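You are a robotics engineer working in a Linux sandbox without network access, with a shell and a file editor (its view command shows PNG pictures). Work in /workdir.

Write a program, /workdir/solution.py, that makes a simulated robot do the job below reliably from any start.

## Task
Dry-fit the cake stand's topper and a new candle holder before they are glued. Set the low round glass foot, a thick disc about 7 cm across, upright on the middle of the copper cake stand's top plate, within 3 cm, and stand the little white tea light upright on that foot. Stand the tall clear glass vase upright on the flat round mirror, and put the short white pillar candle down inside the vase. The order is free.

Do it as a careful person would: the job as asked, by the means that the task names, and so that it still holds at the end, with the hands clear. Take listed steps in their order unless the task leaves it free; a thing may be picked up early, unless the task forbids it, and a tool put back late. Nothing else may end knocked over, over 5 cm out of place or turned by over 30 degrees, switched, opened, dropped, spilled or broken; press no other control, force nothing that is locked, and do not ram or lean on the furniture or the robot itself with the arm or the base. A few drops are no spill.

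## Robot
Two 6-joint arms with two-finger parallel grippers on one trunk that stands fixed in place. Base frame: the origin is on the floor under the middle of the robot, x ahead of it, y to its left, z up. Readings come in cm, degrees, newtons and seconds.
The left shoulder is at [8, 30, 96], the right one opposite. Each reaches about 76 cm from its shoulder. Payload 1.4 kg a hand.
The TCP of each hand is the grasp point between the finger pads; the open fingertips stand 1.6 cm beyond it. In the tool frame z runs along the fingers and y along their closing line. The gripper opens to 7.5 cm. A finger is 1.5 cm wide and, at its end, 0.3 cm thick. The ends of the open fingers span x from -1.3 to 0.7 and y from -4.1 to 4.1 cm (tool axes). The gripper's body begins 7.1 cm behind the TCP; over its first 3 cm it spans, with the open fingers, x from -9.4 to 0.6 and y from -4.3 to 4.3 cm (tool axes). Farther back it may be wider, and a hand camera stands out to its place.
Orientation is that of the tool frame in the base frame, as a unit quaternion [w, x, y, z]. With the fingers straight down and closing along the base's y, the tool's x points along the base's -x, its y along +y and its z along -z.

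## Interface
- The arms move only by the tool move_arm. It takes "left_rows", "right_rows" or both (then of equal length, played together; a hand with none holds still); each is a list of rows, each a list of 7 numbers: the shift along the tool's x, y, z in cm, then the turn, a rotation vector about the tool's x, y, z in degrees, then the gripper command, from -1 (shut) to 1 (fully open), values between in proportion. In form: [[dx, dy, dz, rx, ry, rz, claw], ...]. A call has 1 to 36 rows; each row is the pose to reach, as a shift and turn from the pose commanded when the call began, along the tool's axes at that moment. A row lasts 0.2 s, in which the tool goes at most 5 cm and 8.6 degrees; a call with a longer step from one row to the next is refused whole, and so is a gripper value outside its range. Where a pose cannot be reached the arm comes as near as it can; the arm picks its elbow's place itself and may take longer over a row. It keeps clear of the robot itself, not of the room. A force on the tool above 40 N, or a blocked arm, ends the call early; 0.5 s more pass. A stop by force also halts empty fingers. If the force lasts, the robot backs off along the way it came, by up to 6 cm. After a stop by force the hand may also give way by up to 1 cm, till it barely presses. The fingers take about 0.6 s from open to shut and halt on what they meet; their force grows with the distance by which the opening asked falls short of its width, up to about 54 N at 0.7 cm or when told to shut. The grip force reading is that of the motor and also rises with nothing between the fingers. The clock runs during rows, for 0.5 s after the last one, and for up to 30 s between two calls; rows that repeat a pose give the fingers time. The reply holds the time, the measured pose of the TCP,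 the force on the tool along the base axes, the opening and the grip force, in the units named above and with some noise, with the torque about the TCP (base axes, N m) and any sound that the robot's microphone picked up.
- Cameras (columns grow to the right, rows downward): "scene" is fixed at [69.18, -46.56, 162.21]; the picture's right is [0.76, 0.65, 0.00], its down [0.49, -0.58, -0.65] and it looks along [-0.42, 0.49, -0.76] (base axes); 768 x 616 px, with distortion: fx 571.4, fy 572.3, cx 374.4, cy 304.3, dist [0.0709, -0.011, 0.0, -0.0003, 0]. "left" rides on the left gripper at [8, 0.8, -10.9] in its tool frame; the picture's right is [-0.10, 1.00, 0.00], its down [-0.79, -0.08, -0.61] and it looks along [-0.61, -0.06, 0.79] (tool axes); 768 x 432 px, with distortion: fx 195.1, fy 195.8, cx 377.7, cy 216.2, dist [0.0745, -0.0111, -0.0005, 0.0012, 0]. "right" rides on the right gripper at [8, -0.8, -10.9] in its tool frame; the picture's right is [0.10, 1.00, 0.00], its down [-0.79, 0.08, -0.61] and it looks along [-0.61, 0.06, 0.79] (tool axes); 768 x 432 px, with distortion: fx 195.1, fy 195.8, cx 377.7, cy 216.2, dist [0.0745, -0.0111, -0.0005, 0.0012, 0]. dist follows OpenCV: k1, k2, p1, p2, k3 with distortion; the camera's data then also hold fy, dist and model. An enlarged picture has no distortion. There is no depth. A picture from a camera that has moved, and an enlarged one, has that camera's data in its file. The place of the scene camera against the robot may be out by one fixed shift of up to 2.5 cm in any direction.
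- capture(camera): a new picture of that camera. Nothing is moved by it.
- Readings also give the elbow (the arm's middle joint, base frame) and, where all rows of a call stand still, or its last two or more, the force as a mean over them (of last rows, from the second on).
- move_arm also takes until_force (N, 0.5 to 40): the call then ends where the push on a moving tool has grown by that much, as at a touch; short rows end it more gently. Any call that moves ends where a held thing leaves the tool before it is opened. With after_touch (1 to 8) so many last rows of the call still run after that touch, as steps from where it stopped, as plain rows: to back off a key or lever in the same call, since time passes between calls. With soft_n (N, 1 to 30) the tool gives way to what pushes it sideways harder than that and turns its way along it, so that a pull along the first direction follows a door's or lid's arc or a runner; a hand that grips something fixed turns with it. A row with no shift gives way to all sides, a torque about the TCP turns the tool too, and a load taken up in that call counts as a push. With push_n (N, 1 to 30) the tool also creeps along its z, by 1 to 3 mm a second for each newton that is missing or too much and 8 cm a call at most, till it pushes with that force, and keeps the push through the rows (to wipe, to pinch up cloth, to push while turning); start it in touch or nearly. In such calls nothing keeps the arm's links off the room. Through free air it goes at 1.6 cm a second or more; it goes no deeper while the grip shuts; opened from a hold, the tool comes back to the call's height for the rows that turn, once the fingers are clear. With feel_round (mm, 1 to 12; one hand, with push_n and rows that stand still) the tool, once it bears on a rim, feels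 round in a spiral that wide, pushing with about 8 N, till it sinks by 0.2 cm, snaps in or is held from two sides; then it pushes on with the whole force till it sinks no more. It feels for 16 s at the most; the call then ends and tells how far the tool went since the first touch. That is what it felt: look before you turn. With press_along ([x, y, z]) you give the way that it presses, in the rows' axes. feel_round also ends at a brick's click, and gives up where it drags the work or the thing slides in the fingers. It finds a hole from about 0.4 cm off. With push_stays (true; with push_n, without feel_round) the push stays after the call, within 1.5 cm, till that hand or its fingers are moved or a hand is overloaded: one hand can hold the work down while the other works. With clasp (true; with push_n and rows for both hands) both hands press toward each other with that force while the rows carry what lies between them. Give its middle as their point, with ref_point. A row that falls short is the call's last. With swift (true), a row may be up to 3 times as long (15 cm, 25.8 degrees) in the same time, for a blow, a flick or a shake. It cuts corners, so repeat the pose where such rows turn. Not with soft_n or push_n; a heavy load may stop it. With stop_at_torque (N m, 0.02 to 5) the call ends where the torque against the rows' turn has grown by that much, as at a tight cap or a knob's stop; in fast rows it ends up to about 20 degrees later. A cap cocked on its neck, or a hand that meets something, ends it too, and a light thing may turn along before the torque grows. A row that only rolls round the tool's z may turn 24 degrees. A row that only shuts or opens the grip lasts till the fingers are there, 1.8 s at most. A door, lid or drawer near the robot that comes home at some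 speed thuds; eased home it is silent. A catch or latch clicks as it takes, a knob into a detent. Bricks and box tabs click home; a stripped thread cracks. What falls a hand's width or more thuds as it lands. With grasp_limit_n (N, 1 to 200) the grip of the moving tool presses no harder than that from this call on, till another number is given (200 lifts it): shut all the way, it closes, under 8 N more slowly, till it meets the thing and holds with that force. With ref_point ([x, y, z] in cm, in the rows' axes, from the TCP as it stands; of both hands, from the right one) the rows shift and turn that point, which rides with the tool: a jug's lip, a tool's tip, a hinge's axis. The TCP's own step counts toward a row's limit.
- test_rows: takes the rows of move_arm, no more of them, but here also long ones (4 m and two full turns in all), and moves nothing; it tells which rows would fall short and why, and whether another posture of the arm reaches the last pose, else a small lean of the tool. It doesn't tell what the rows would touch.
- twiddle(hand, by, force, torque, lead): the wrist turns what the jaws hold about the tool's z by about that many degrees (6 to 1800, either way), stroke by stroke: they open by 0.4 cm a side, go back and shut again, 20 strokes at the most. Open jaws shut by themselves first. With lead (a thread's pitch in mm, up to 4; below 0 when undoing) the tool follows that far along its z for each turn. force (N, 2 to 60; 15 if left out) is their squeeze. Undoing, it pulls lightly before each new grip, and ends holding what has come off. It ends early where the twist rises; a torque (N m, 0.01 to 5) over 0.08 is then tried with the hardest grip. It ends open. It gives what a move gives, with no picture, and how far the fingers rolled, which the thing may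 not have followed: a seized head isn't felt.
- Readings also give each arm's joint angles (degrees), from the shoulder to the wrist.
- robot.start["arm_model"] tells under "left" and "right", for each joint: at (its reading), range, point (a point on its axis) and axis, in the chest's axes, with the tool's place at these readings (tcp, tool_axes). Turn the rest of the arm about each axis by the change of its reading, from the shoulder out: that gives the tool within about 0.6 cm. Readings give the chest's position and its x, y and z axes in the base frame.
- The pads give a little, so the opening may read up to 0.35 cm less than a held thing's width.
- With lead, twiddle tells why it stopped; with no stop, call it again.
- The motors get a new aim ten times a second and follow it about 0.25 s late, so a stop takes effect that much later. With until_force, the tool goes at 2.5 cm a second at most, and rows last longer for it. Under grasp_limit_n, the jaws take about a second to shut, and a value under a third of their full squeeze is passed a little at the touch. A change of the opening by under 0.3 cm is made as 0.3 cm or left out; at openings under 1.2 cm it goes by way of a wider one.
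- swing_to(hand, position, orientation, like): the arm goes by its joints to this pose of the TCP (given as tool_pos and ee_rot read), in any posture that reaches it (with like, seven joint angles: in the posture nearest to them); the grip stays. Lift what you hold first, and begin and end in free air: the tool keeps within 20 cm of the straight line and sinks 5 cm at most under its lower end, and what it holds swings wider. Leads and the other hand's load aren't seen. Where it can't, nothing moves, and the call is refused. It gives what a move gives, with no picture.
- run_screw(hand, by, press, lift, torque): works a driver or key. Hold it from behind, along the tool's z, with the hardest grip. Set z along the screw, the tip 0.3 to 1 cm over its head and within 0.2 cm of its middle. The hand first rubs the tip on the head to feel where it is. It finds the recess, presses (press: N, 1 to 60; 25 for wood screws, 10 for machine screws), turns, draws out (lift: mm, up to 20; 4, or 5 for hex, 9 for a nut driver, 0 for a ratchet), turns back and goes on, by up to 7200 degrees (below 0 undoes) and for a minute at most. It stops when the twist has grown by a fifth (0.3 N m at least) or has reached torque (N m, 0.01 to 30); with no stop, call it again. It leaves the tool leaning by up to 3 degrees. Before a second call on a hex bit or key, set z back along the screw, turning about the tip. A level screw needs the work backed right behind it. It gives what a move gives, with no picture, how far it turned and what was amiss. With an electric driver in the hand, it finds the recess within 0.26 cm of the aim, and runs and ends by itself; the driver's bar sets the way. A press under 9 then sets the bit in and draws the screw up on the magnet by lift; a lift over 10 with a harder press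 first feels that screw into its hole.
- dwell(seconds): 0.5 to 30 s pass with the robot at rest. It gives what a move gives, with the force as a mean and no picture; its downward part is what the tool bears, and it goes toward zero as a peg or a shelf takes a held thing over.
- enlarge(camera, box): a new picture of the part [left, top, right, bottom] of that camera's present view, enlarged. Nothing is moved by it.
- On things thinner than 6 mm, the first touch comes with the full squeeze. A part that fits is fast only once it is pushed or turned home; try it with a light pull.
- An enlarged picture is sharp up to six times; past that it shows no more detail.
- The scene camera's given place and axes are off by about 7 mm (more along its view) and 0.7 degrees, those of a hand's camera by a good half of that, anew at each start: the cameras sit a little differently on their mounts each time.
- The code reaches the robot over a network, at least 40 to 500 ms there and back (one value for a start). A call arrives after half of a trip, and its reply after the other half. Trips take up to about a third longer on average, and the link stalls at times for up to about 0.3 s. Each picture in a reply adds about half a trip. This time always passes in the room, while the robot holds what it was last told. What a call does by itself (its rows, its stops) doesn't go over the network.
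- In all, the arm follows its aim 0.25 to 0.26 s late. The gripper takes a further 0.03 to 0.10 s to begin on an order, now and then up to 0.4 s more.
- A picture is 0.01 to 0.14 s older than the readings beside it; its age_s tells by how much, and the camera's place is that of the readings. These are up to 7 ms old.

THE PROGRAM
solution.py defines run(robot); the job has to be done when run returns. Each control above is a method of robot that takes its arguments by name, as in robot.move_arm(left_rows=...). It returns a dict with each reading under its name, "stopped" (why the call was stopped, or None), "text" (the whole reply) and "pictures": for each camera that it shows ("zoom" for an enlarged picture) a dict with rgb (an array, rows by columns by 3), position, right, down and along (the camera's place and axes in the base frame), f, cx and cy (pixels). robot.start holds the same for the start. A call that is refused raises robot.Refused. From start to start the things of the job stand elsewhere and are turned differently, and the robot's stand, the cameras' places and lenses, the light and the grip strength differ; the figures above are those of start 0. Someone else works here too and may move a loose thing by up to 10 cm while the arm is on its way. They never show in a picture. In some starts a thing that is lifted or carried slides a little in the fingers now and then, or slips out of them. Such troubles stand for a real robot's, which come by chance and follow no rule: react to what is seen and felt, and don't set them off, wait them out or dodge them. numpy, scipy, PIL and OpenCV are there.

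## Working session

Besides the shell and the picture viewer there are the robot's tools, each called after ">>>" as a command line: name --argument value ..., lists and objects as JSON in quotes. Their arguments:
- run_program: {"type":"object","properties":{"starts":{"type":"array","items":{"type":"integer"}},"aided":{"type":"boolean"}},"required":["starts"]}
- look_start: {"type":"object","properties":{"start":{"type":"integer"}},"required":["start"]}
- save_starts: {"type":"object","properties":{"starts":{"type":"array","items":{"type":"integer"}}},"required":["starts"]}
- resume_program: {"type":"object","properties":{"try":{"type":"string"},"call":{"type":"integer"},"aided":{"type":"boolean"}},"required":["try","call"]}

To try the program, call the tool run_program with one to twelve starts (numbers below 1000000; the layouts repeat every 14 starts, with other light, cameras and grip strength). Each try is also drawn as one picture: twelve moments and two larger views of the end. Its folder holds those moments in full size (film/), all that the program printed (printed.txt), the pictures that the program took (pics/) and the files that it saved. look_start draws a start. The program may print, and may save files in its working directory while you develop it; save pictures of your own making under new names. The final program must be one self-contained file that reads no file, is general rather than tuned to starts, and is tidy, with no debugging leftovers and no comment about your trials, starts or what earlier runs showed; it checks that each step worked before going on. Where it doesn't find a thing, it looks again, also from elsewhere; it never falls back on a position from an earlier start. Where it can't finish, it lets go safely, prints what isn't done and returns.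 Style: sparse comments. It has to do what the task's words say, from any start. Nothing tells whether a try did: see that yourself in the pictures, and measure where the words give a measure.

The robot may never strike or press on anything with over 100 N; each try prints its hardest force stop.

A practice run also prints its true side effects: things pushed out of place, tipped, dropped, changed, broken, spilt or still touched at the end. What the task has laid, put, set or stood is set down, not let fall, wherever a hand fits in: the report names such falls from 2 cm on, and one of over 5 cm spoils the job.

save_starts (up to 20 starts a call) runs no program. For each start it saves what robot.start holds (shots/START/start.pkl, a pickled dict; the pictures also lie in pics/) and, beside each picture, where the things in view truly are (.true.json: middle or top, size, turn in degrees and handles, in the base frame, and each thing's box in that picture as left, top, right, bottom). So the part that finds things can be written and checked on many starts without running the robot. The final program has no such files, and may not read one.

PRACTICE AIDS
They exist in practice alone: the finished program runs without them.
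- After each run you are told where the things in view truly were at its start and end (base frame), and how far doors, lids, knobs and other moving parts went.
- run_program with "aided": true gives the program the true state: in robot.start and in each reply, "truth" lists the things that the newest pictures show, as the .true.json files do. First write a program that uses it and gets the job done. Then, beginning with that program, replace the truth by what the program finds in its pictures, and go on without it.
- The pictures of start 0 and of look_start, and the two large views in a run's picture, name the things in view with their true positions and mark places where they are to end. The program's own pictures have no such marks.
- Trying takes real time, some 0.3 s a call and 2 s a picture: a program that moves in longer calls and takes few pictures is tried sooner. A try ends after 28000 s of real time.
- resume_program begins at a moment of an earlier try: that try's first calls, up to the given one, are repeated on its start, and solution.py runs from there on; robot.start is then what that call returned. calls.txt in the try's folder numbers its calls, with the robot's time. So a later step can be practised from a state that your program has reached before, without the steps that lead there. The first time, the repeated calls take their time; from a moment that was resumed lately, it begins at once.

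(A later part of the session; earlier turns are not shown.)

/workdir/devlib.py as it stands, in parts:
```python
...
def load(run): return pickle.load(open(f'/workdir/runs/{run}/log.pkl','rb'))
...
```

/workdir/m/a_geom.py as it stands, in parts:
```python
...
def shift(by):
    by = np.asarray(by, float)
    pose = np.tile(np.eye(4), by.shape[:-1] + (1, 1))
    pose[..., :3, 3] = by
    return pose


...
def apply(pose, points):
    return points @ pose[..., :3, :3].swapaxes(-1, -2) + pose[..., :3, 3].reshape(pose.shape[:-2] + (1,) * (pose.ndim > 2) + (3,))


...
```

```bash
cd /workdir && cat m/g_calib.py; cat dev/trace.py dev/force.py dev/rec.py; cat t6.py t9.py tr.sh; ls runs | tail -12
```

```text
from d_view import *
from f_plan import *
# ---------------------------------------------------------------- where the cameras truly are, by the table's grain

CELL = 0.125
TABLE_CELLS = grid(np.arange(15, 95, CELL), np.arange(-50, 50, CELL), [TABLE])[:, :, 0]
PATCH = 18


def grain(view):
    """The fine pattern of the table top as from above, and where the view shows it sharply enough."""
    span = norm(TABLE_CELLS - view.eye)
    seen = view.shows(TABLE_CELLS) & (span ** 2 / (view.eye[2] - TABLE) < 0.5 * view.focal[0])
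    light = view.sample(view.light() @ np.float32([0.15, 0.4, 0.45]), view.project(TABLE_CELLS))
    mask = seen.astype(np.float32)
    fine, coarse = (cv2.GaussianBlur(light * mask, (0, 0), s) / (cv2.GaussianBlur(mask, (0, 0), s) + 1e-6)
                    for s in (1.3, 5))
    return np.tanh((fine - coarse) * mask / 0.03), seen


def peak_offset(before, top, after):
    return 0.5 * (after - before) / (2 * top - before - after + 1e-9)


def match_grain(chart, view, reach):
    """Pairs of table points: where the view puts a patch of grain, and where the chart has it."""
    pattern, seen = grain(view)
    whole = ndimage.minimum_filter(seen, 2 * PATCH + 1, mode="constant")
    padded, pairs = np.pad(chart, reach), []
    for i, j in np.argwhere(whole[::PATCH, ::PATCH]) * PATCH:
        patch = pattern[i - PATCH:i + PATCH + 1, j - PATCH:j + PATCH + 1]
        fit = cv2.matchTemplate(padded[i - PATCH:i + PATCH + 2 * reach + 1, j - PATCH:j + PATCH + 2 * reach + 1],
                                patch, cv2.TM_CCOEFF_NORMED)
        a, b = np.unravel_index(fit.argmax(), fit.shape)
        if fit[a, b] > 0.45 and 0 < min(a, b) and max(a, b) < 2 * reach:
            moved = [a + peak_offset(*fit[a - 1:a + 2, b]) - reach, b + peak_offset(*fit[a, b - 1:b + 2]) - reach, 0]
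            pairs.append([TABLE_CELLS[i, j], TABLE_CELLS[i, j] + CELL * np.array(moved)])
    pairs = np.array(pairs).reshape(-1, 2, 3)
    if len(pairs) < 8:
        return pairs[:0]
    _, agree = cv2.findHomography(pairs[:, 0, :2], pairs[:, 1, :2], cv2.RANSAC, 0.3, maxIters=5000)
    return pairs[agree.ravel() > 0]


def on_table(pose, rays):
    along = rays @ pose[:3, :3].T
    return pose[:3, 3] + along * (TABLE - pose[2, 3]) / along[:, 2:]


class Shot:
    """A picture from a hand camera, tied to the chart of the table."""
    WANDER = np.radians([0.25, 0.25, 0.3, 0.5, 0.5, 0.5])
    OFFSET = np.radians([1, 1, 1.5, 3, 3, 3])

    def __init__(self, arm):
        self.arm, self.offset = arm, arm.offset
        self.picture = arm.robot.capture(camera=arm.hand)["pictures"][arm.hand]
        self.read = arm.solve(given_pose(self.picture) @ inv(arm.given_mount))
        self.own_parts = placed(inv(arm.pose), np.vstack(arm.bulk(arm.joints)))
        self.rays = self.points = np.zeros((0, 3))

    def camera(self, offset):
        return self.arm.tool(self.read + offset) @ self.arm.mount

    def view(self):
        return View(self.picture, self.camera(self.offset), placed(self.arm.tool(self.read + self.offset), self.own_parts))

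    def misses(self, offset, points):
        local = apply(inv(self.camera(offset)), points)
        miss = (local / norm(local)[:, None] - self.rays) / 0.003
        return (miss / (1 + (miss ** 2).sum(1, keepdims=True) / 4) ** 0.3).ravel()

    def tie(self, chart, reaches, spread):
        """Finds the joint offsets that lay the picture on the chart; tells whether that worked."""
        first = self.offset
        for reach in reaches:
            view = self.view()
            pairs = match_grain(chart, view, reach)
            self.rays, self.points = view.rays(pairs[:, 0]), pairs[:, 1]
            self.offset = least_squares(lambda offset: np.r_[self.misses(offset, self.points),
                                                             (offset - self.arm.usual_offset) / spread],
                                        self.offset, x_scale=0.01).x
        if len(self.points) < 25:
            self.offset = first
        return len(self.points) >= 25


def adjust(given, charted, shots):
    """Fits the scene camera's pose and all the shots' offsets together; the chart was drawn from the pose charted."""
    scene_rays = [apply(inv(charted), shot.points) for shot in shots]
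    groups = [[k for k, shot in enumerate(shots) if shot.arm is arm] for arm in dict.fromkeys(shot.arm for shot in shots)]

    def misses(x):
        pose, offsets = given @ twist(x[:6]), x[6:].reshape(-1, 6)
        parts = [x[:3] / 1.5, x[3:6] / np.radians(0.6)]
        parts += [shot.misses(offset, on_table(pose, rays)) for shot, offset, rays in zip(shots, offsets, scene_rays)]
        for group in groups:
            usual = offsets[group].mean(0)
            parts += [usual / Shot.OFFSET, ((offsets[group] - usual) / Shot.WANDER).ravel()]
        return np.concatenate(parts)

    first = np.concatenate([untwist(inv(given) @ charted)] + [shot.offset for shot in shots])
    x = least_squares(misses, first, x_scale="jac", max_nfev=25).x
    for shot, offset in zip(shots, x[6:].reshape(-1, 6)):
        shot.offset = offset
    for group in groups:
        arm = shots[group[0]].arm
        arm.offset = arm.usual_offset = np.mean([shots[k].offset for k in group], 0)
    return given @ twist(x[:6])


FINGER_EDGE = np.array([[0.7, 1.1, -2.4], [0.7, 0.7, -1.0], [0.7, 0.2, 1.55], [0.7, 0, 1.6], [-0.3, 0, 1.6], [-3.1, 0, -1.3]])


def measure_mount(arm, views):
    """Moves the hand camera's mount until the open fingers lie where the views, all from the given mount, show them."""
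    line = resample(FINGER_EDGE, np.linspace(0, 1, 41)) + [0, OPEN / 2, 0]
    lines = np.array([line, line * [1, -1, 1]])
    points, steps = (lines[:, 1:] + lines[:, :-1]).reshape(-1, 3) / 2, np.diff(lines, axis=1).reshape(-1, 3)

    def score(moves, leeway):
        return np.mean([view.support(points - moves[:, None], steps, 0, leeway)[0] for view in views], 0)

    move = climb(score, np.full(3, 0.4), (0.16, 0.08, 0.04), 600)
    if score(move[None], 0.08)[0] > 0.3:
        arm.mount = shift(move) @ arm.given_mount
TRUE={'cake stand':"cake stand's top plate",'mirror':'round mirror','vase':'glass vase','pillar candle':'short pillar candle','glass foot':'glass foot','tea light':'tea light'}
MID={'cake stand':21.6,'mirror':.3,'vase':9,'pillar candle':4.7,'glass foot':1.22,'tea light':1.8}
REC=None; LINES=[]; HELD=None
def say(*a): LINES.append(f'[{len(REC.log)-1}] '+' '.join(str(x) for x in a))
def tru(thing):
    for _,_,r in REC.log[::-1]:
        for x in r.get('truth',[]):
            if x['name']==TRUE.get(thing.name) and (thing.name!='mirror' or 'top' in x): return np.array(x.get('centre',x.get('top')))-Z*MID[thing.name],x.get('tilt')
    return None,None
def pack(v):
    if not hasattr(v,'packed'): v.packed=(cv2.imencode('.jpg',v.rgb,[1,95])[1],v.focal,v.centre,v.dist,None if np.isscalar(v.filled) else cv2.imencode('.png',(v.filled>0).astype(np.uint8))[1],v.pose,v.cover)
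    return v.packed
def wrap(owner,name,after):
    old=getattr(owner,name) if owner else globals()[name]
    def new(*a,**k):
        pre=getattr(after,'pre',lambda *a,**k:None)(*a,**k); r=old(*a,**k); after(r,pre,*a,**k); return r
    setattr(owner,name,new) if owner else globals().__setitem__(name,new)
def a_sight(r,pre,s,thing,views,grids):
    n=grids[0].shape[0]; say('  sight',thing.name,'n',n,'views',len(views),'fit %.2f'%r[0],r[1],'each',np.array([likeness(thing,shift([r[1]]),[v],.15)[0] for v in views]) if r[1] is not None else '','true',*tru(thing))
    if n<50 and n!=15: REC.note('sight',thing=thing.name,views=[pack(v) for v in views],place=r[1],n=n,truth=tru(thing),fit=r[0])
wrap(Eyes,'best_sighting',a_sight)
def a_close(r,pre,thing,view,sure): say('  aim',thing.name,sure,r)
wrap(None,'aim_error',a_close)
def a_letgo(r,pre,s,arm,*o): say('  LETGO',pre)
def p_letgo(s,arm,*o):
    t=arm.load; su=s.room.goals[t]; a,tilt=tru(t); b=tru(su)[0]
    return None if a is None or b is None else f'{t.name} off {a-b-su.seat*Z} tilt {tilt}'
a_letgo.pre=p_letgo
wrap(Job,'let_go',a_letgo)
def a_hold(r,pre,arm,views):
    P=arm.pose@arm.hold; B=arm.pose@pre; say('  hold',arm.load.name,(P-B)[:3,3],np.array([likeness(arm.load,P[None],[v],.15)[0] for v in views]),'at',P[:3,3],'tilt %.1f'%np.degrees(np.arccos(min(1,P[2,2]))),'true',*tru(arm.load),'w',arm.read('grip_width'))
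    REC.note('hold',thing=arm.load.name,views=[pack(v) for v in views],tool=arm.pose,before=pre,after=arm.hold,truth=tru(arm.load))
a_hold.pre=lambda arm,view: arm.hold.copy()
wrap(None,'measure_hold',a_hold)
def a_move(r,pre,arms,room):
    global HELD; HELD=r and r.thing.name
    if r and r.arm: say('MOVE',r.thing.name,r.arm.hand,'cost %.1f'%r.cost,'pitch %.0f'%np.degrees(-np.arcsin(r.grasp[2,0])),'head %.0f'%np.degrees(np.arctan2(-r.grasp[0,1],r.grasp[1,1])),'' if r.aside is None else f'SLIDE {r.aside} lean {np.degrees(np.arccos(-r.grasp[2,2])):.0f}')
    else: say('MOVE none',r and r.thing.name)
wrap(None,'next_move',a_move)
def a_glide(r,pre,arm,goal,*a,**k): say('   glide err',arm.pose[:3,3]-goal[:3,3],'z %.1f'%goal[2,3],'F',arm.read('wrist_force'))
wrap(Arm,'glide',a_glide)
def a_settle(r,pre,arm,goal,*a,**k): say('   settle err',arm.pose[:3,3]-goal[:3,3],'rot %.1f'%np.degrees(norm(untwist(inv(goal)@arm.pose)[3:])))
wrap(Arm,'settle',a_settle)
def a_fing(r,pre,arm,*a,**k): say('   fingers',a,arm.read('grip_width'),arm.read('grip_force'),'moved',arm.pose[:3,3]-pre,'THUD' if 'heard' in arm.reply['text'] else '')
a_fing.pre=lambda arm,*a,**k: arm.pose[:3,3]
wrap(Arm,'set_fingers',a_fing)
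def a_route(r,pre,arm,goal): g=arm.gaps(resample(r,np.linspace(0,1,40))).min(-1); say('   route',arm.hand,'gaps %.1f %.1f %.1f'%(g[0],g.min(),g[-1]))
wrap(Arm,'route',a_route)
def a_tie(r,pre,s,*a): say('   tie',len(s.points),(s.arm.tool(s.read+s.offset)-s.arm.tool(s.read+pre))[:3,3])
a_tie.pre=lambda s,*a: s.offset
wrap(Shot,'tie',a_tie)
_init=Trouble.__init__
def _tr(s,*a): _init(s,*a); say('TROUBLE',*a,'|',REC.log[-1][2].get('stopped'),REC.log[-1][2].get('time'),*[(n,x.get('centre'),x.get('tilt')) for x in REC.log[-1][2].get('truth',[]) for n in TRUE if x['name']==TRUE[n] and n in str(a)+str(HELD)])
Trouble.__init__=_tr
_run=run
def run(robot):
    global REC
    REC=Recorder(robot); t0=time.process_time()
    try: _run(REC)
    finally:
        open('trace.txt','w').write('\n'.join(LINES)+f'\ncpu {time.process_time()-t0:.0f} rss {__import__("resource").getrusage(0).ru_maxrss//1024}\n')
        REC.log=[(n,k,{a:b for a,b in r.items() if a!='pictures' or i==0}) for i,(n,k,r) in enumerate(REC.log)]; REC.save()
_bm=best_move; FORCE={}
def best_move(arms,thing):
    if thing.name in('glass foot','tea light'):
        p=FORCE.setdefault(thing.name,thing.place.copy())
        if norm(thing.place-p)<2.5: return Move(np.inf,thing)
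    return _bm(arms,thing)
import pickle, time, traceback
np.set_printoptions(linewidth=200, suppress=True, precision=2)
class Recorder:
    def __init__(s, robot):
        s.robot = robot; s.start = robot.start; s.Refused = robot.Refused; s.log = [('start', {}, robot.start)]; s.notes = []
    def __getattr__(s, name):
        def call(**kw):
            r = getattr(s.robot, name)(**kw); s.log.append((name, kw, {a:b for a,b in r.items() if a!='pictures'})); return r
        return call
    def note(s, tag, **kw): s.notes.append((len(s.log) - 1, tag, kw))
    def truth(s, n):
        for _, _, r in s.log[::-1]:
            for x in r.get('truth', []):
                if x['name'] == n: return np.array(x.get('centre', x.get('top')))
    def save(s): pickle.dump((s.log, s.notes), open('log.pkl', 'wb'))
from devlib import *
from j_job import *
import time
def setup(n):
    room=Room(); L=layout(n); rob=Stub(n)
    for k,v in NAMES.items(): t=getattr(room,k); t.pose=shift([*L[v][:2],76]); t.missing=False
    for t,k in zip(room.things[:3],OTHERS): t.pose=shift(other(n,k)); t.missing=False
    return room,[Arm(rob,h,room) for h in HANDS]
def free(room,t,p): return all(norm(p-o.place)>t.radius+o.bulk[0][0]+0.3 for o in room.things if o is not t)
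if __name__=='__main__':
  for n in map(int,sys.argv[2:]):
    room,arms=setup(n); t=getattr(room,sys.argv[1]); p0=t.place.copy()
    if t is room.foot: room.vase.pose=shift(room.mirror.top); room.candle.pose=shift(room.vase.top)
    if t is room.light: room.foot.pose=shift(room.stand.top)
    if t is room.candle: room.vase.pose=shift(room.mirror.top)
    print(n,p0,'stand',room.stand.place-p0,'short',room.things[0].place-p0)
    for dx in np.arange(10,-11,-2.5):
        s=''
        for dy in np.arange(10,-11,-2.5):
            p=p0+[dx,dy,0]
            if np.hypot(dx,dy)>10.1: s+='    '
            elif not free(room,t,p): s+='   #'
            else:
                t.pose=shift(p); m=best_move(arms,t); s+='   X' if m.cost==np.inf else '%3.0f%s'%(m.cost,m.arm.hand[0])
        print(s)
from t6 import *
import f_plan
tot=[]
for n in map(int,sys.argv[2:]):
    room,arms=setup(n); t=getattr(room,sys.argv[1]); p0=t.place.copy()
    room.vase.pose=shift(room.mirror.top); room.candle.pose=shift(room.vase.top)
    out=[]
    if t is room.light: room.foot.pose=shift(room.stand.top)
    for a in np.arange(0,360,20):
        p=p0+7*np.array([np.cos(np.radians(a)),np.sin(np.radians(a)),0]); t.pose=shift(p)
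        if not free(room,t,p): continue
        if best_move(arms,t).cost<np.inf: tot.append([1,1]); continue
        m=best_shift(arms,t); tot.append([0,m.arm is not None])
        out.append(f'{a}:'+(f'{m.cost:.0f}{m.arm.hand[0]}{norm(m.aside):.0f}/{np.degrees(np.arccos(-m.grasp[2,2])):.0f}' if m.arm else 'X'))
    print(n,*out,flush=True)
print(np.mean(tot,0))
#!/bin/bash
# tr.sh run from to
awk -v a=${2:-0} -v b=${3:-9999} '{n=substr($1,2)+0; if(n>=a&&n<=b) print}' /workdir/runs/$1/trace.txt | sed -E 's/ each \[[^]]*\]//; s/ F \[.*//; s/  +/ /g' | grep -v -E "${4:-route|n 5 views}" | cut -c1-165
024_start12
024_start13
024_start5
024_start6
024_start7
024_start8
024_start9
025_start8
025_start9
026_start8
027_start7
027_start8
```

```bash
cd /workdir && ./tr.sh 027_start8 0 9999 'route|sight|tie' | grep -n -E "MOVE|TROUBLE|fingers|aim|glide" | tail -90
```

```text
1:[1] fingers (0,) 0.0 42.3 moved [0. 0.03 0. ] 
2:[4] fingers (7.5,) 7.5 0.1 moved [0.01 0.04 0.03] 
3:[41] fingers (0,) 0.0 34.5 moved [-0. -0.02 0. ] 
4:[44] fingers (7.5,) 7.5 0.1 moved [-0.01 -0.04 0.04] 
5:[80] MOVE vase right cost 1.4 pitch 35 head -0 
6:[82] fingers (3.4,) 3.37 0.0 moved [-0.17 0.1 -0.06] 
8:[94] aim vase True [-0.02 -0.02 -0. ]
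9:[95] glide err [-0.02 -0.01 -0.12] z 96.0
11:[96] glide err [-0.03 0.1 -0.21] z 92.0
13:[97] fingers (0, 200) 0.7 55.0 moved [-0.01 -0.02 -0.01] 
14:[98] glide err [-1.08 -0.09 -2.16] z 94.8
18:[113] aim mirror True [-0.02 0.06 -0. ]
19:[114] glide err [-0.11 0.07 0.32] z 93.7
21:[116] glide err [-0.05 0.08 0.07] z 92.3
22:[117] glide err [-0.15 -0.07 0.39] z 91.6
23:[118] fingers (3.4,) 3.39 0.2 moved [ 0.01 -0.05 0.05] 
24:[119] glide err [ 0.02 0.03 -0.3 ] z 97.5
26:[123] MOVE pillar candle left cost 2.5 pitch 45 head -10 
27:[125] fingers (7.5,) 7.5 0.1 moved [ 0.02 -0.07 -0.05] 
29:[130] aim pillar candle True [-0.08 0.1 -0. ]
30:[131] glide err [-0.22 -0.14 -0.41] z 87.7
32:[135] glide err [ 0.08 -0.12 0.64] z 84.7
34:[137] fingers (0, 200) 5.4 54.8 moved [0.06 0.01 0.01] 
35:[138] glide err [-0.82 0.72 -2.46] z 87.6
39:[144] aim vase True [-0.11 0.22 0. ]
40:[145] glide err [-0.18 0.14 -0.15] z 104.8
42:[147] glide err [-0.12 -0.02 0.19] z 100.4
43:[148] glide err [-0.1 0.06 0.35] z 94.8
44:[149] fingers (6.25,) 6.2 0.1 moved [ 0.29 -0.29 0.25] 
45:[150] fingers (4.8,) 4.8 0.0 moved [ 0.07 -0.08 0.1 ] 
46:[151] glide err [-0.02 0.04 0.02] z 99.3
48:[155] MOVE glass foot left cost 23.2 pitch 20 head -70 SLIDE [1.5 2.6 0. ] lean 21
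49:[156] fingers (5.2,) 5.2 0.1 moved [-0.04 -0.04 0.07] 
51:[162] aim glass foot True [ 0. 0.03 -0. ]
52:[163] glide err [ 0.55 -0.16 0.99] z 80.6
54:[167] glide err [ 0.06 -0.01 0.86] z 78.7
55:[168] fingers (0, 12) 0.0 0.5 moved [ 0.13 -0.12 0.34] 
56:[168] TROUBLE the fingers do not hold the glass foot | None 254.4 ('glass foot', [62.0, 12.1, 77.2], 0)
57:[169] fingers (7.5,) 7.5 0.0 moved [-0.09 -0.11 0.27] 
58:[170] fingers (2.0,) 2.0 0.2 moved [-0. 0.01 -0.02] 
59:[171] glide err [-0.15 0.24 -0.07] z 83.9
60:[173] fingers (7.5,) 7.5 0.2 moved [-0.08 0.08 -0.03] 
61:[230] MOVE glass foot left cost 24.4 pitch 25 head -70 SLIDE [-1.5 2.6 0. ] lean 25
62:[231] fingers (5.2,) 5.2 0.1 moved [-0.09 -0.03 -0.03] 
64:[236] aim glass foot True [-0.02 0.14 0. ]
65:[237] glide err [-0.1 0.05 -0.26] z 80.5
67:[241] glide err [ 0.22 -0.03 0.9 ] z 78.7
68:[242] fingers (0, 12) 0.0 0.0 moved [ 0.28 -0.1 0.46] 
69:[242] TROUBLE the fingers do not hold the glass foot | None 364.3 ('glass foot', [63.3, 11.7, 77.2], 0)
70:[243] fingers (7.5,) 7.5 0.0 moved [-0.16 0.07 -0.05] 
71:[244] fingers (2.0,) 2.0 0.0 moved [ 0.36 -0.02 0.03] 
72:[245] glide err [ 0. 0.11 -0.36] z 84.1
73:[247] fingers (7.5,) 7.45 0.0 moved [-0.09 0.07 0.02] 
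74:[304] MOVE glass foot left cost 28.0 pitch 35 head 30 SLIDE [-4.6 -3.86 0. ] lean 35
75:[305] fingers (5.2,) 5.15 0.2 moved [-0.06 -0.06 -0.04] 
77:[310] aim glass foot True [-0.01 0.03 -0. ]
78:[311] glide err [-0.08 -0.03 0.08] z 80.4
80:[312] glide err [ 0.03 -0.13 0.62] z 78.6
81:[313] fingers (0, 12) 0.08 0.1 moved [ 0.11 -0.01 -0.26] 
82:[313] TROUBLE the fingers do not hold the glass foot | None 468.6 ('glass foot', [65.1, 12.4, 77.2], 0)
83:[314] fingers (7.5,) 7.5 0.1 moved [-0.17 0.03 -0.06] 
84:[315] fingers (2.08,) 2.08 0.0 moved [-0.02 0.07 -0.14] 
85:[316] glide err [ 0.06 0.16 -0.32] z 82.8
86:[318] fingers (7.5,) 7.5 0.0 moved [-0.03 -0.17 -0. ] 
87:[375] MOVE glass foot left cost 33.3 pitch 30 head -60 SLIDE [-2.82 1.03 0. ] lean 30
88:[376] fingers (5.2,) 5.2 0.1 moved [-0.18 -0.03 -0.05] 
90:[383] aim glass foot True [0.01 0.18 0. ]
91:[384] glide err [ 0.31 -0.13 1. ] z 80.4
93:[388] glide err [ 0.31 -0.12 0.81] z 78.6
94:[389] fingers (0, 12) 0.0 42.6 moved [0.28 0.04 0.39] 
95:[389] TROUBLE the fingers do not hold the glass foot | None 580.1 ('glass foot', [66.9, 12.5, 77.2], 0)
96:[390] fingers (7.5,) 7.5 0.0 moved [-0.14 0.02 0. ] 
97:[391] fingers (2.0,) 2.0 0.0 moved [-0.11 0.07 -0.04] 
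98:[391] TROUBLE the left arm cannot reach that far | None 582.6 ('glass foot', [67.0, 12.5, 77.2], 0)
99:[392] fingers (7.5,) 7.5 0.0 moved [0. 0. 0.] 
100:[392] TROUBLE the left arm cannot reach that far | None 583.7 ('glass foot', [67.0, 12.5, 77.2], 0)
101:[393] fingers (7.5,) 7.5 0.1 moved [0. 0. 0.] 
102:[393] TROUBLE the left arm cannot reach that far | None 584.9 ('glass foot', [67.0, 12.5, 77.2], 0)
103:[394] fingers (7.5,) 7.5 0.0 moved [0. 0. 0.] 
104:[394] TROUBLE the left arm cannot reach that far | None 586.0 ('glass foot', [67.0, 12.5, 77.2], 0)
105:[395] fingers (7.5,) 7.5 0.0 moved [ 0.01 -0.02 0.01] 
106:[395] TROUBLE the left arm cannot reach that far | None 587.2 ('glass foot', [67.0, 12.5, 77.2], 0)
```

```bash
cd /workdir && ./tr.sh 027_start7 0 9999 'route|sight|tie' | grep -E "MOVE|TROUBLE|fingers|aim" | tail -70; ls runs/027_start7 runs/027_start7/pics | head -40
```

```text
[1] fingers (0,) 0.0 41.1 moved [ 0. -0.02 0. ] 
[4] fingers (7.5,) 7.48 0.0 moved [-0.01 0. 0.01] 
[41] fingers (0,) 0.0 42.0 moved [-0.02 0.03 0. ] 
[44] fingers (7.5,) 7.48 0.0 moved [ 0.01 -0.05 0.01] 
[80] MOVE glass foot left cost 9.8 pitch 30 head 30 SLIDE [-4.5 -7.79 0. ] lean 30
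[81] fingers (5.2,) 5.18 0.0 moved [-0.13 -0.05 -0.06] 
[93] aim glass foot True [-0.05 0.03 -0. ]
[99] fingers (0, 12) 4.12 13.7 moved [0.1 0. 0.28] 
[100] TROUBLE the left arm was stopped | stopped in row 5 (left hand): the held thing left the tool; the commanded pose is now the measured one 111.2 ('glass foot', 
[101] fingers (7.5,) 7.48 0.0 moved [-0.14 0.01 -0. ] 
[104] fingers (7.5,) 7.5 0.0 moved [ 0.04 -0.01 0.06] 
[161] MOVE glass foot left cost 10.6 pitch 30 head 30 SLIDE [-3. -5.2 0. ] lean 30
[162] fingers (5.2,) 5.2 0.0 moved [-0.04 -0.03 -0.04] 
[174] aim glass foot True [-0.06 0.02 -0. ]
[180] fingers (0, 12) 0.0 23.2 moved [-0.12 -0.06 -0.29] 
[180] TROUBLE the fingers do not hold the glass foot | None 207.5 ('glass foot', [65.7, 20.0, 77.2], 0)
[181] fingers (7.5,) 7.48 0.0 moved [-0.14 0.05 -0.09] 
[182] fingers (2.0,) 2.0 0.0 moved [ 0.03 -0.04 0.06] 
[185] fingers (7.5,) 7.5 0.1 moved [-0.11 -0.13 -0.06] 
[242] MOVE glass foot left cost 15.8 pitch 35 head 30 SLIDE [-4.5 -7.79 0. ] lean 35
[243] fingers (5.2,) 5.2 0.1 moved [-0.05 -0.01 -0.04] 
[255] aim glass foot True [-0.05 0.03 -0. ]
[259] TROUBLE the left arm was stopped | stopped in row 1 (left hand): the held thing left the tool; the commanded pose is now the measured one 303.2 ('glass foot', 
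[260] fingers (7.5,) 7.48 0.0 moved [-0.12 0.06 -0.07] 
[261] fingers (2.96,) 3.0 0.0 moved [-0.14 0.06 0.02] 
[264] fingers (7.5,) 7.44 0.0 moved [ 0.03 -0.02 -0.01] 
[321] MOVE glass foot left cost 20.8 pitch 35 head 20 SLIDE [ -6. -10.39 0. ] lean 35
[322] fingers (5.2,) 5.24 0.1 moved [-0.09 -0.06 -0.04] 
[334] aim glass foot True [-0.1 0.05 -0. ]
[340] fingers (0, 12) 4.22 9.1 moved [0.28 0.08 0.36] 
[346] fingers (5.2,) 5.23 0.1 moved [0.02 0.11 0.11] 
[351] MOVE vase right cost 0.1 pitch 25 head 10 
[353] fingers (3.4,) 3.44 0.0 moved [-0.24 0.07 -0.03] 
[365] aim vase True [0.11 0.1 0. ]
[372] fingers (0, 200) 0.58 56.9 moved [-0.02 -0.22 -0.11] 
[387] aim mirror True [0.1 0.03 0. ]
[392] fingers (3.4,) 3.37 0.1 moved [ 0.02 -0.05 -0. ] 
[397] MOVE glass foot left cost 1.5 pitch 30 head -0 
[399] fingers (7.5,) 7.5 0.1 moved [-0.26 -0.16 -0.11] 
[411] aim glass foot True [-0.09 0.09 0. ]
[414] fingers (0, 30) 7.04 27.9 moved [ 0.1 -0.02 -0.02] 
[429] aim cake stand True [0.17 0.06 0. ]
[433] fingers (7.5,) 7.5 0.1 moved [ 0. -0.04 0.01] 
[438] MOVE tea light left cost 1.6 pitch 15 head -50 SLIDE [ 1.5 -2.6 0. ] lean 15
[439] fingers (5.3,) 5.3 0.2 moved [-0.05 0.02 0.01] 
[451] aim tea light True [ 0.05 -0.04 -0. ]
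[455] fingers (0, 15) 3.62 15.6 moved [-0.14 0.17 -0.2 ] 
[460] fingers (5.3,) 5.32 0.1 moved [-0.01 -0. 0.01] 
[465] MOVE tea light left cost 0.1 pitch 20 head -50 
[466] fingers (5.8,) 5.82 0.2 moved [ 0.09 -0.05 0.13] 
[478] aim tea light True [ 0.04 -0.05 -0. ]
[482] fingers (0, 20) 3.61 16.9 moved [-0. 0.05 -0.21] 
[496] aim glass foot True [-0.16 0.22 -0. ]
[501] fingers (5.8,) 5.81 0.1 moved [ 0. -0.01 0. ] 
[506] MOVE pillar candle left cost 4.9 pitch 55 head -30 
[507] fingers (7.5,) 7.5 0.0 moved [-0.02 -0.08 0.01] 
[512] aim pillar candle True [-0.41 0.37 0. ]
[520] fingers (0, 200) 5.38 56.1 moved [ 0.09 0.07 -0.04] 
[523] TROUBLE the left arm was stopped | stopped in row 8 (left hand): the held thing left the tool; the commanded pose is now the measured one 620.5 ('pillar candle
[524] fingers (7.5,) 7.46 0.1 moved [-0.14 0.11 -0.06] 
[526] fingers (7.5,) 7.5 0.0 moved [-0.03 -0. 0.04] 
[583] MOVE pillar candle left cost 3.6 pitch 50 head -30 
[584] fingers (7.5,) 7.5 0.1 moved [0.01 0.03 0.05] 
[589] aim pillar candle True [-0.31 0.26 -0. ]
[595] fingers (0, 200) 5.39 56.5 moved [0.05 0.05 0.01] 
[605] aim vase True [ 0. -0. 0.]
[610] fingers (6.199999999999999,) 6.14 0.1 moved [ 0.46 -0.26 0.57] 
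[611] fingers (4.8,) 4.75 0.0 moved [-0.02 -0.04 0.01] 
[624] fingers (7.5,) 7.46 0.1 moved [-0.2 0.05 -0.09] 
[625] fingers (7.5,) 7.45 0.1 moved [0.02 0.03 0.04] 
runs/027_start7:
calls.txt
film
film.png
log.pkl
pics
printed.txt
solution.py
trace.txt

runs/027_start7/pics:
000_left.json
000_left.png
000_right.json
000_right.png
000_scene.json
000_scene.png
007_right.json
007_right.png
008_zoom.json
008_zoom.png
009_zoom.json
009_zoom.png
010_zoom.json
010_zoom.png
011_zoom.json
011_zoom.png
012_zoom.json
012_zoom.png
015_right.json
015_right.png
016_zoom.json
016_zoom.png
017_zoom.json
017_zoom.png
018_zoom.json
018_zoom.png
019_zoom.json
019_zoom.png
020_zoom.json
```

```bash
cd /workdir && grep -n -i "push\|slide\|drag" runs/025_start8/solution.py | head -40; sed -n '/^def best_slide/,/^def next_move/p;/^def best_push/,/^def next_move/p' runs/025_start8/solution.py; sed -n '/    def push/,/    def check_placed/p;/    def slide/,/    def check_placed/p' runs/025_start8/solution.py
```

```text
617:    slide: np.ndarray = None        # the way along the table, if the thing is not to be lifted
665:def best_slide(arms, thing):
702:                        move = best_slide(arms, thing)
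1101:    def slide(self, move, pose):
1103:        thing.pose = shift(move.slide) @ thing.pose
1104:        arm.glide(above(shift(move.slide) @ pose @ move.grasp, -move.grip.press))
1179:        if pose is not None and move.slide is not None:
1180:            self.slide(move, pose)
1337:    if r and r.arm: say('MOVE',r.thing.name,r.arm.hand,'cost %.1f'%r.cost,'pitch %.0f'%np.degrees(-np.arcsin(r.grasp[2,0])),'head %.0f'%np.degrees(np.arctan2(-r.grasp[0,1],r.grasp[1,1])),'' if r.slide is None else f'SLIDE {r.slide} lean {np.degrees(np.arccos(-r.grasp[2,2])):.0f}')
def best_slide(arms, thing):
    """How the shut fingertips bring a hemmed-in thing to where it can be gripped."""
    room, start, best = arms[0].room, thing.pose, Move(np.inf, thing)
    grip = BY_TOP if thing.seat == thing.height else FROM_BEHIND
    tips = (HEADINGS[:, None] @ downward(0, *np.radians(LEANS.T)) @ shift(np.negative(grip.on_tool))).reshape(-1, 4, 4)
    leaning = np.tile(norm((LEANS - [grip.best_pitch, 0]) / 30) ** 2, len(HEADINGS))
    for length, way in itertools.product((4, 7, 10, 13), HEADINGS[::2, :3, 0]):
        steps = shift(np.linspace(0, length, 4)[:, None] * way)
        gaps = room.gaps(placed(steps @ start, thing.spheres()), [thing], table=False).min(1)
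        thing.pose = steps[-1] @ start
        cost = length / 3 + best_move(arms, thing).cost if gaps.min() >= min(gaps[0], 1) else np.inf
        thing.pose = start
        grasps = shift(thing.height * Z + 1.2 * way if grip is BY_TOP else 0.9 * Z - (thing.radius + 1.2) * way) @ tips
        for arm in arms:
            costs = cost + leaning
            for k, step in enumerate(steps):
                left = costs < best.cost
                touched = [thing, room.mirror] if k or grip is BY_TOP else []
                costs[left] += stance_costs(arm, step @ start @ grasps[left], grip.rise, 0, touched) / 2 if left.any() else 0
            if costs.min() < best.cost:
                best = Move(costs.min(), thing, arm, grip, grasps[costs.argmin()], length * way)
    return best


def next_move(arms, room):
    def slide(self, move, pose):
        arm, thing = move.arm, move.thing
        thing.pose = shift(move.slide) @ thing.pose
        arm.glide(above(shift(move.slide) @ pose @ move.grasp, -move.grip.press))
        arm.lag = np.zeros(6)
        arm.glide(above(arm.pose, move.grip.rise + 1))
        if not self.eyes.locate(thing, self.eyes.close_views(arm, self.eyes.hand_view(arm), thing), 4):
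            raise Trouble(f"the {thing.name} has not slid along")

    def take(self, move, pose):
        arm, thing = move.arm, move.thing
        hold = inv(arm.pose) @ pose
        arm.set_fingers(0, move.grip.force)
        check_grip(arm, thing)
        hold[1, 3] = inv(move.grasp)[1, 3]
        arm.load, arm.hold, self.origin = thing, hold, thing.pose
        lifted = above(arm.pose, 3)
        arm.glide(lifted)
        arm.settle(lifted, 0.5)
        check_grip(arm, thing)

    def bring(self, arm, support):
        """Carries the load over the support; gives the pose that sets it down and the height of the hand above that."""
        for _ in range(4):
            cost, grasp = best_release(arm, arm.load, support, inv(arm.hold))
            if cost == np.inf:
                break
            arm.travel(above(*release_poses(support, grasp)))
            arm.settle(above(*release_poses(support, grasp)), 0.5)
            check_grip(arm, arm.load)
            before = arm.hold
            nudge = self.inspect(arm, support)
            if nudge is not None:
                goal, rise = release_poses(support, grasp @ before @ inv(arm.hold))
                return nudge @ goal, rise
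        raise Trouble(f"the {arm.load.name} cannot be brought to the {support.name}")

    def lower(self, arm, goal, rise):
        """Lowers the load in stages, and comes up again if it is held up on the way."""
        arm.glide(above(goal, rise - 1.2))
        arm.settle(above(goal, rise - 1.2))
        for height in sorted({max(0.2, rise - 2 * HOVER), 0.2}, reverse=True):
            arm.glide(above(goal, height))
            if arm.pose[2, 3] > goal[2, 3] + height + 1.8:
                arm.glide(above(goal, rise))
                raise Trouble(f"the {arm.load.name} does not go down")
        check_grip(arm, arm.load)

    def set_down(self, arm, goal):
        """Hands the load's weight to what is under it, lets go and lifts the hand."""
        arm.lag = np.zeros(6)
        arm.glide(above(goal, -0.5))
        self.let_go(arm, min(GRIPS[arm.load.name].opening, arm.read("grip_width") + 3))

    def let_go(self, arm, *openings):
        thing, pose = arm.load, arm.pose
        thing.pose = shift((pose @ arm.hold)[:3, 3])
        for opening in openings:
            arm.set_fingers(opening)
        arm.load, arm.lag = None, np.zeros(6)
        arm.glide(above(pose, GRIPS[thing.name].rise))

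    def deliver(self, arm):
        thing, support = arm.load, self.room.goals[arm.load]
        goal, rise = self.bring(arm, support)
        self.lower(arm, goal, rise)
        if support.mouth:
            self.let_go(arm, arm.read("grip_width") + 0.85, 4.8)
        else:
            self.set_down(arm, goal)
        thing.pose[2, 3] = support.top[2]
        self.check_placed(thing, self.eyes.close_views(arm, self.eyes.hand_view(arm), thing))

    def carry_out(self, move):
        for other in self.arms:
            if other is not move.arm:
                other.park()
        pose = self.reach_for(move)
        if pose is not None and move.slide is not None:
            self.slide(move, pose)
        elif pose is not None:
            self.take(move, pose)
            self.deliver(move.arm)

    def check_placed(self, thing, views):
```

```bash
cd /workdir && cat devlib.py; cat t11.py; for r in runs/02[345]_*; do echo $r $(grep -c . $r/printed.txt); done
```

```text
import sys, json, glob, pickle
sys.path.insert(0,'/workdir/m')
import numpy as np
np.set_printoptions(linewidth=200,suppress=True,precision=2)
def layout(i):
    d={}
    for f in glob.glob(f'/workdir/shots/{i}/pics/*.true.json'):
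        j=json.load(open(f)); j=j if isinstance(j,list) else j.get('things',j)
        for x in j: d[x['name']]=np.array(x.get('centre',x.get('top')))
    return d
class Stub:
    def __init__(s,i): s.start=pickle.load(open(f'/workdir/shots/{i}/start.pkl','rb'))
def load(run): return pickle.load(open(f'/workdir/runs/{run}/log.pkl','rb'))
def cmdtrace(log):
    """(call, hand, commanded joints, measured joints)"""
    from b_kin import solve_joints, shift, turn, Rotation
    def rd(r,h):
        T=shift(r[h+'_tool_pos']); T[:3,:3]=Rotation.from_quat(np.roll(r[h+'_ee_rot'],-1)).as_matrix(); return T
    aim={h:rd(log[0][2],h) for h in ('left','right')}; out=[]
    for i,(n,kw,r) in enumerate(log):
        for h,b in (('left',np.array([6,30,96])),('right',np.array([6,-30,96]))):
            if h+'_rows' in kw:
                w=np.array(kw[h+'_rows'][-1]); aim[h]=aim[h]@shift(w[:3])@turn(np.radians(w[3:6]))
                out.append((i,h,np.degrees(solve_joints(b,aim[h])),np.degrees(solve_joints(b,rd(r,h))),aim[h][:3,3].copy(),r))
                if r['stopped']: aim[h]=rd(r,h)
    return out
def rq(r,h):
    q=np.array(r[h+'_joint angles'])[[0,1,3,4,5,6]]; q[4]-=90
    return q*([-1,1,1,1,-1,-1] if h=='left' else 1)
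def mkview(v,pose,cover=()):
    from d_view import View
    return View({'rgb':v[0],'f':v[1][0],'cx':v[2][0],'cy':v[2][1]},pose,cover,small(v[3]) if len(v)>3 else 1)
class Start:
    def __init__(s,log): s.start=log[0][2]
NAMES=dict(stand="cake stand's top plate",mirror='round mirror',foot='glass foot',light='tea light',vase='glass vase',candle='short pillar candle')
SIZE=dict(stand=(10.2,23),mirror=(6.4,.3),foot=(3.6,2.5),light=(1.9,3.6),vase=(4.1,18),candle=(2.9,9.4))
def cached(n):
    c=pickle.load(open(f'/workdir/cache/{n}.pkl','rb'))
    c['views']=[mkview(*c['scene'])]+[mkview(*s) for s in c['shots']]
    c['hv']={k:mkview(*v[0]) for k,v in c['hover'].items()}
    c['T']={k:np.r_[c['truth'][v][:2],76] for k,v in NAMES.items()}
    for k in OTHERS: c['T'][k]=other(n,k)
    return c
def crop(v,p,name,size=300,lines=(),gain=1,pad=1.5):
    import cv2
    from a_geom import grid
    r,h=SIZE[name]; P=v.project(p+grid([-1,1],[-1,1],[0,1]).reshape(-1,3)*[r+pad,r+pad,h]); m=(P.min(0)+P.max(0))/2; s=size/min(3000,(P.max(0)-P.min(0)).max())
    M=np.c_[np.eye(2)*s,size/2-m*s]; im=cv2.warpAffine(v.rgb[...,::-1],M,(size,size),flags=cv2.INTER_CUBIC)
    if gain!=1:
        med=np.median(im.reshape(-1,3),0); im=np.clip((im-med)*gain+150,0,255).astype(np.uint8)
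    for L in lines:
        for q in v.project(L)*s+M[:,2]: cv2.circle(im,tuple(np.clip(q*16,-1e5,1e5).astype(int)),12,(0,200,0),-1,cv2.LINE_AA,4)
    return im
def things():
    from c_room import Thing
    return dict(stand=Thing('cake stand',[(4.4,0,21),(10.2,9.5,11.4),(8.1,21,22.9)],[(-.3,[(7.9,22.9)]),(-.3,[(9.7,11.2)])],21.6),
     mirror=Thing('round mirror',[(6.35,0,.3)],[(1,[(6.35,.3)])],.3),
     foot=Thing('glass foot',[(3.6,0,1.7),(2.2,1.7,2.45)],[(1,[(3.6,.25),(2.95,1.8),(2.1,2.5)]),(0,[(3.62,.06)])],2.45),
     light=Thing('tea light',[(1.9,0,1.7),(.5,1.7,3.6)],[(.5,[(1.9,.2),(1.9,1.8)]),(1,[(1.9,1.8)]),(.5,[(1.6,1.8)])]),
     vase=Thing('glass vase',[(4.1,0,18)],[(1,[(4.1,.1),(4.1,18)]),(.5,[(3.7,.7)]),(0,[(4,18)])],.9),
     candle=Thing('short pillar candle',[(2.9,0,9.4)],[(1,[(2.9,.2),(2.9,9.1)]),(1,[(2.88,9.1)]),(.5,[(1.95,8.7)])]),
     short=Thing('short holder',[(4.4,0,19.7)],[(-1,[(3.95,19.6)]),(.5,[(4.25,8.9),(4.25,19.5)])]),
     tall=Thing('tall holder',[(4.4,0,23.7)],[(-1,[(3.95,23.6)]),(.5,[(4.25,12.9),(4.25,23.5)])]),
     spool=Thing('spool',[(4.8,0,5.9)],[(-.5,[(4.7,5.8)]),(-.5,[(1.25,5.8)]),(.5,[(4.75,.1)])]))
def gauged(n,p):
    x=pickle.load(open('/workdir/cache/gauge.pkl','rb'))[n]
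    return np.r_[(p[:2]-[45,0])@np.array([[1,x[2]],[-x[2],1]])+[45,0]+x[:2],76]
OTHERS=dict(short='short candle holder',tall='tall candle holder',spool='ribbon spool')
SIZE.update(short=(4.3,19.6),tall=(4.3,23.6),spool=(4.7,5.8))
def other(n,name):
    L=layout(n); L0=layout(0)
    return np.r_[(L0[OTHERS[name]]-L0['round mirror']+L['round mirror'])[:2],76]
def unpack(p):
    import cv2
    from d_view import View
    rgb=cv2.imdecode(p[0],1); return View({'rgb':rgb,'f':p[1][0],'fy':p[1][1],'cx':p[2][0],'cy':p[2][1],'dist':p[3]},p[5],p[6],1 if p[4] is None else small(p[4] if p[4].dtype==bool else cv2.imdecode(p[4],0)))
def overlay(v,thing,pose,size=400,pad=1.5,gain=1,show=True):
    import cv2
    from h_find import strokes,grid,apply
    r=thing.radius+pad; P=v.project(apply(pose,grid([-r,r],[-r,r],[0,thing.height]).reshape(-1,3))).clip(0,v.size); m=(P.min(0)+P.max(0))/2; s=size/max(10,(P.max(0)-P.min(0)).max())
    M=np.c_[np.eye(2)*s,size/2-m*s]; im=cv2.warpAffine(v.rgb[...,::-1],M,(size,size),flags=cv2.INTER_CUBIC)
    if gain!=1:
        med=np.median(im.reshape(-1,3),0); im=np.clip((im-med)*gain+150,0,255).astype(np.uint8)
    if show:
        L=strokes(thing.outline,pose[None],v.eye,12)[0][0]
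        for q,ok in zip(v.project(L)*s+M[:,2],v.shows(L)): cv2.circle(im,tuple(np.clip(q*16,-1e5,1e5).astype(int)),16,(0,200,0) if ok else (0,0,255),-1,cv2.LINE_AA,4)
    return im

def small(m):
    import cv2
    return 1 if m is None else cv2.erode(cv2.resize(m.astype(np.float32),(320,240)),None)>0.5
from t6 import *
def slide(arms, thing, opening, rise, leans, offs, ends,z=1.75):
    room, start, best = arms[0].room, thing.pose, np.inf
    grasps = np.concatenate([(HEADINGS[:, None] @ shift([o,0,z])@downward(0, *np.radians(leans.T)) @ shift([0,0,-1.6])).reshape(-1, 4, 4) for o in offs])
    for arm in arms:
        c0=stance_costs(arm,start@grasps,rise,opening,[thing,room.mirror]); G=grasps[c0<np.inf]
        if not len(G): continue
        for (length, k), cost in ends.items():
            way=HEADINGS[k,:3,0]; steps = shift(np.linspace(0, length, 4)[1:, None] * way)
            if sum(stance_costs(arm, step @ start @ G, rise, opening, [thing,room.mirror]) for step in steps).min()<np.inf: return 0
    return best
B=grid(np.arange(-30,51,10),[-8,0,8]).reshape(-1,2); B2=grid(np.arange(-30,51,10),[-16,-8,0,8,16]).reshape(-1,2); tot=[]
for n in map(int,sys.argv[1:]):
    room,arms=setup(n); t=room.foot; p0=t.place.copy()
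    room.vase.pose=shift(room.mirror.top); room.candle.pose=shift(room.vase.top); out=[]
    for a in np.arange(0,360,20):
        p=p0+7*np.array([np.cos(np.radians(a)),np.sin(np.radians(a)),0]); t.pose=start=shift(p)
        if not free(room,t,p): continue
        if best_move(arms,t).cost<np.inf: tot.append([1]*4); continue
        ends={}
        for L in (4,7,10,13):
            for k in range(0,36,2):
                steps = shift(np.linspace(0, L, 4)[:, None] * HEADINGS[k,:3,0])
                gaps = room.gaps(placed(steps @ start, t.spheres()), [t], table=False).min(1)
                t.pose=steps[-1]@start
                c=L/3+best_move(arms,t).cost if gaps.min()>=min(gaps[0],1) else np.inf
                if c<np.inf: ends[L,k]=c
        t.pose=start
        r=np.array([slide(arms,t,5.2,1.6,B,[0],ends),slide(arms,t,5.2,1.6,B,[-1,0,1],ends),slide(arms,t,5.2,1.6,B2,[-1,0,1],ends),slide(arms,t,7.5,2,B,[-2,0,2],ends,.1)])<np.inf
        tot.append(r); out.append(f'{a}:'+''.join('BORE'[i] if x else '-' for i,x in enumerate(r)))
    print(n,*out,flush=True)
print(np.mean(tot,0))
runs/023_start0 5
runs/023_start1 1
runs/023_start3 1
runs/023_start4 21
runs/024_start10 0
runs/024_start12 0
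runs/024_start13 0
runs/024_start5 0
runs/024_start6 1
runs/024_start7 4
runs/024_start8 3
runs/024_start9 34
runs/025_start8 12
runs/025_start9 0
```

```bash
cd /workdir && cat dev/raw.py dev/s3.py; python3 - <<'E'
from devlib import *
from j_job import *
for run,calls in (('027_start7',(98,179,258,339)),('027_start8',(167,241,312,388))):
    log,notes=load(run)
    for c in calls:
        r=log[c][2]; T=shift(r['left_tool_pos']); T[:3,:3]=Rotation.from_quat(np.roll(r['left_ee_rot'],-1)).as_matrix()
        f=lambda c:[np.array(x['centre']) for i in range(c,0,-1) for x in log[i][2].get('truth',[]) if x['name']=='glass foot'][0]
        tip=apply(T,np.array([0,0,1.6])); fw=np.cross(T[:3,1],Z); 
        print(run,c,'tip',tip,'foot',f(c),'fw',fw,'tip ahead %.2f side %.2f'%((tip-f(c))@fw,(tip-f(c))@T[:3,1]),'after',f(c+1)-f(c), 'pitch %.0f'%np.degrees(np.arccos(-T[2,2])),log[c+1][2]['left_grip_width'])
E
```

```text
import numpy as np
from scipy.spatial.transform import Rotation
np.set_printoptions(linewidth=200, suppress=True, precision=2)
class Raw:
    def __init__(s,robot,hand,g): s.robot=robot; s.h=hand; s.r=robot.start; s.g=g; s.p0=np.array(s.r[hand+'_tool_pos'])
    @property
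    def R(s): return Rotation.from_quat(np.roll(s.r[s.h+'_ee_rot'],-1)).as_matrix()
    def go(s,d=(0,0,0),g=None,n=None,name='glass foot',**k):
        """d: forward, along the closing line, up"""
        if g is not None: s.g=g
        y=s.R[:,1]; f=np.cross(y,[0,0,1]); w=s.R.T@(d[0]*f+d[1]*y+d[2]*np.array([0,0,1.])); n=n or max(2,int(np.linalg.norm(w))+1)
        s.r=s.robot.move_arm(**{s.h+'_rows':[[*(w*(i+1)/n),0,0,0,s.g] for i in range(n)]},**k); r=s.r
        print(d,'g',s.g,np.array(r[s.h+'_tool_pos'])-s.p0,'w',r[s.h+'_grip_width'],r[s.h+'_grip_force'],'F',r[s.h+'_wrist_force'],[(x['centre'],x['tilt']) for x in r.get('truth',[]) if x['name']==name],r['stopped'] or '')
    def zoom(s,box=(230,150,530,350)): s.robot.enlarge(camera=s.h,box=list(box))
def run(robot):
    import pickle
    np.set_printoptions(suppress=True,precision=2)
    r=robot.start; h='right'
    def R(): return Rotation.from_quat(np.roll(r[h+'_ee_rot'],-1)).as_matrix()
    def mv(d,n):
        nonlocal r
        loc=R().T@np.array(d,float)
        r=robot.move_arm(right_rows=[[*(loc*(k+1)/n),0,0,0,-1] for k in range(n)]+[[*loc,0,0,0,-1]]*2)
        print(d,r[h+'_tool_pos'],r[h+'_wrist_force'],r['stopped'],[(x['centre'],x.get('tilt')) for x in r.get('truth',[]) if x['name']=='glass foot'])
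    w=np.array([-.5,-.866,0])
    for k in range(5):
        mv([0,0,-0.7],3); mv((w*(1.5 if k==0 else 1)).tolist(),4)
    for k in range(3): mv((w*2).tolist(),5)
027_start7 98 tip [63.5  18.95 78.16] foot [63.4 19.2 77.2] fw [ 0.87  0.5  -0.  ] tip ahead -0.04 side -0.30 after [ 0.2 -0.1  0. ] pitch 30 4.12
027_start7 179 tip [63.59 18.72 78.17] foot [64.  19.4 77.2] fw [ 0.87  0.5  -0.  ] tip ahead -0.69 side -0.42 after [1.7 0.6 0. ] pitch 30 0.0
027_start7 258 tip [65.45 19.74 78.16] foot [65.7 20.  77.2] fw [ 0.86  0.5  -0.  ] tip ahead -0.35 side -0.14 after [1.5 0.4 0. ] pitch 35 0.96
027_start7 339 tip [67.8  20.53 78.32] foot [67.3 20.4 77.2] fw [ 0.94  0.34 -0.  ] tip ahead 0.52 side -0.09 after [ 0.1 -0.1  0. ] pitch 36 4.22
027_start8 167 tip [61.44 11.81 79.48] foot [59.9 12.1 77.2] fw [ 0.28 -0.95  0.  ] tip ahead 0.71 side 1.71 after [2.1 0.  0. ] pitch 27 0.0
027_start8 241 tip [63.55 12.77 79.68] foot [62.  12.1 77.2] fw [ 0.28 -0.94  0.  ] tip ahead -0.19 side 2.06 after [ 1.3 -0.4  0. ] pitch 32 0.0
027_start8 312 tip [63.39 10.81 78.88] foot [63.3 11.6 77.2] fw [ 0.9   0.44 -0.  ] tip ahead -0.26 side -0.87 after [1.8 0.8 0. ] pitch 35 0.08
027_start8 388 tip [66.79 13.24 79.92] foot [65.1 12.4 77.2] fw [ 0.45 -0.88  0.  ] tip ahead 0.02 side 2.29 after [1.8 0.1 0. ] pitch 38 0.0
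```

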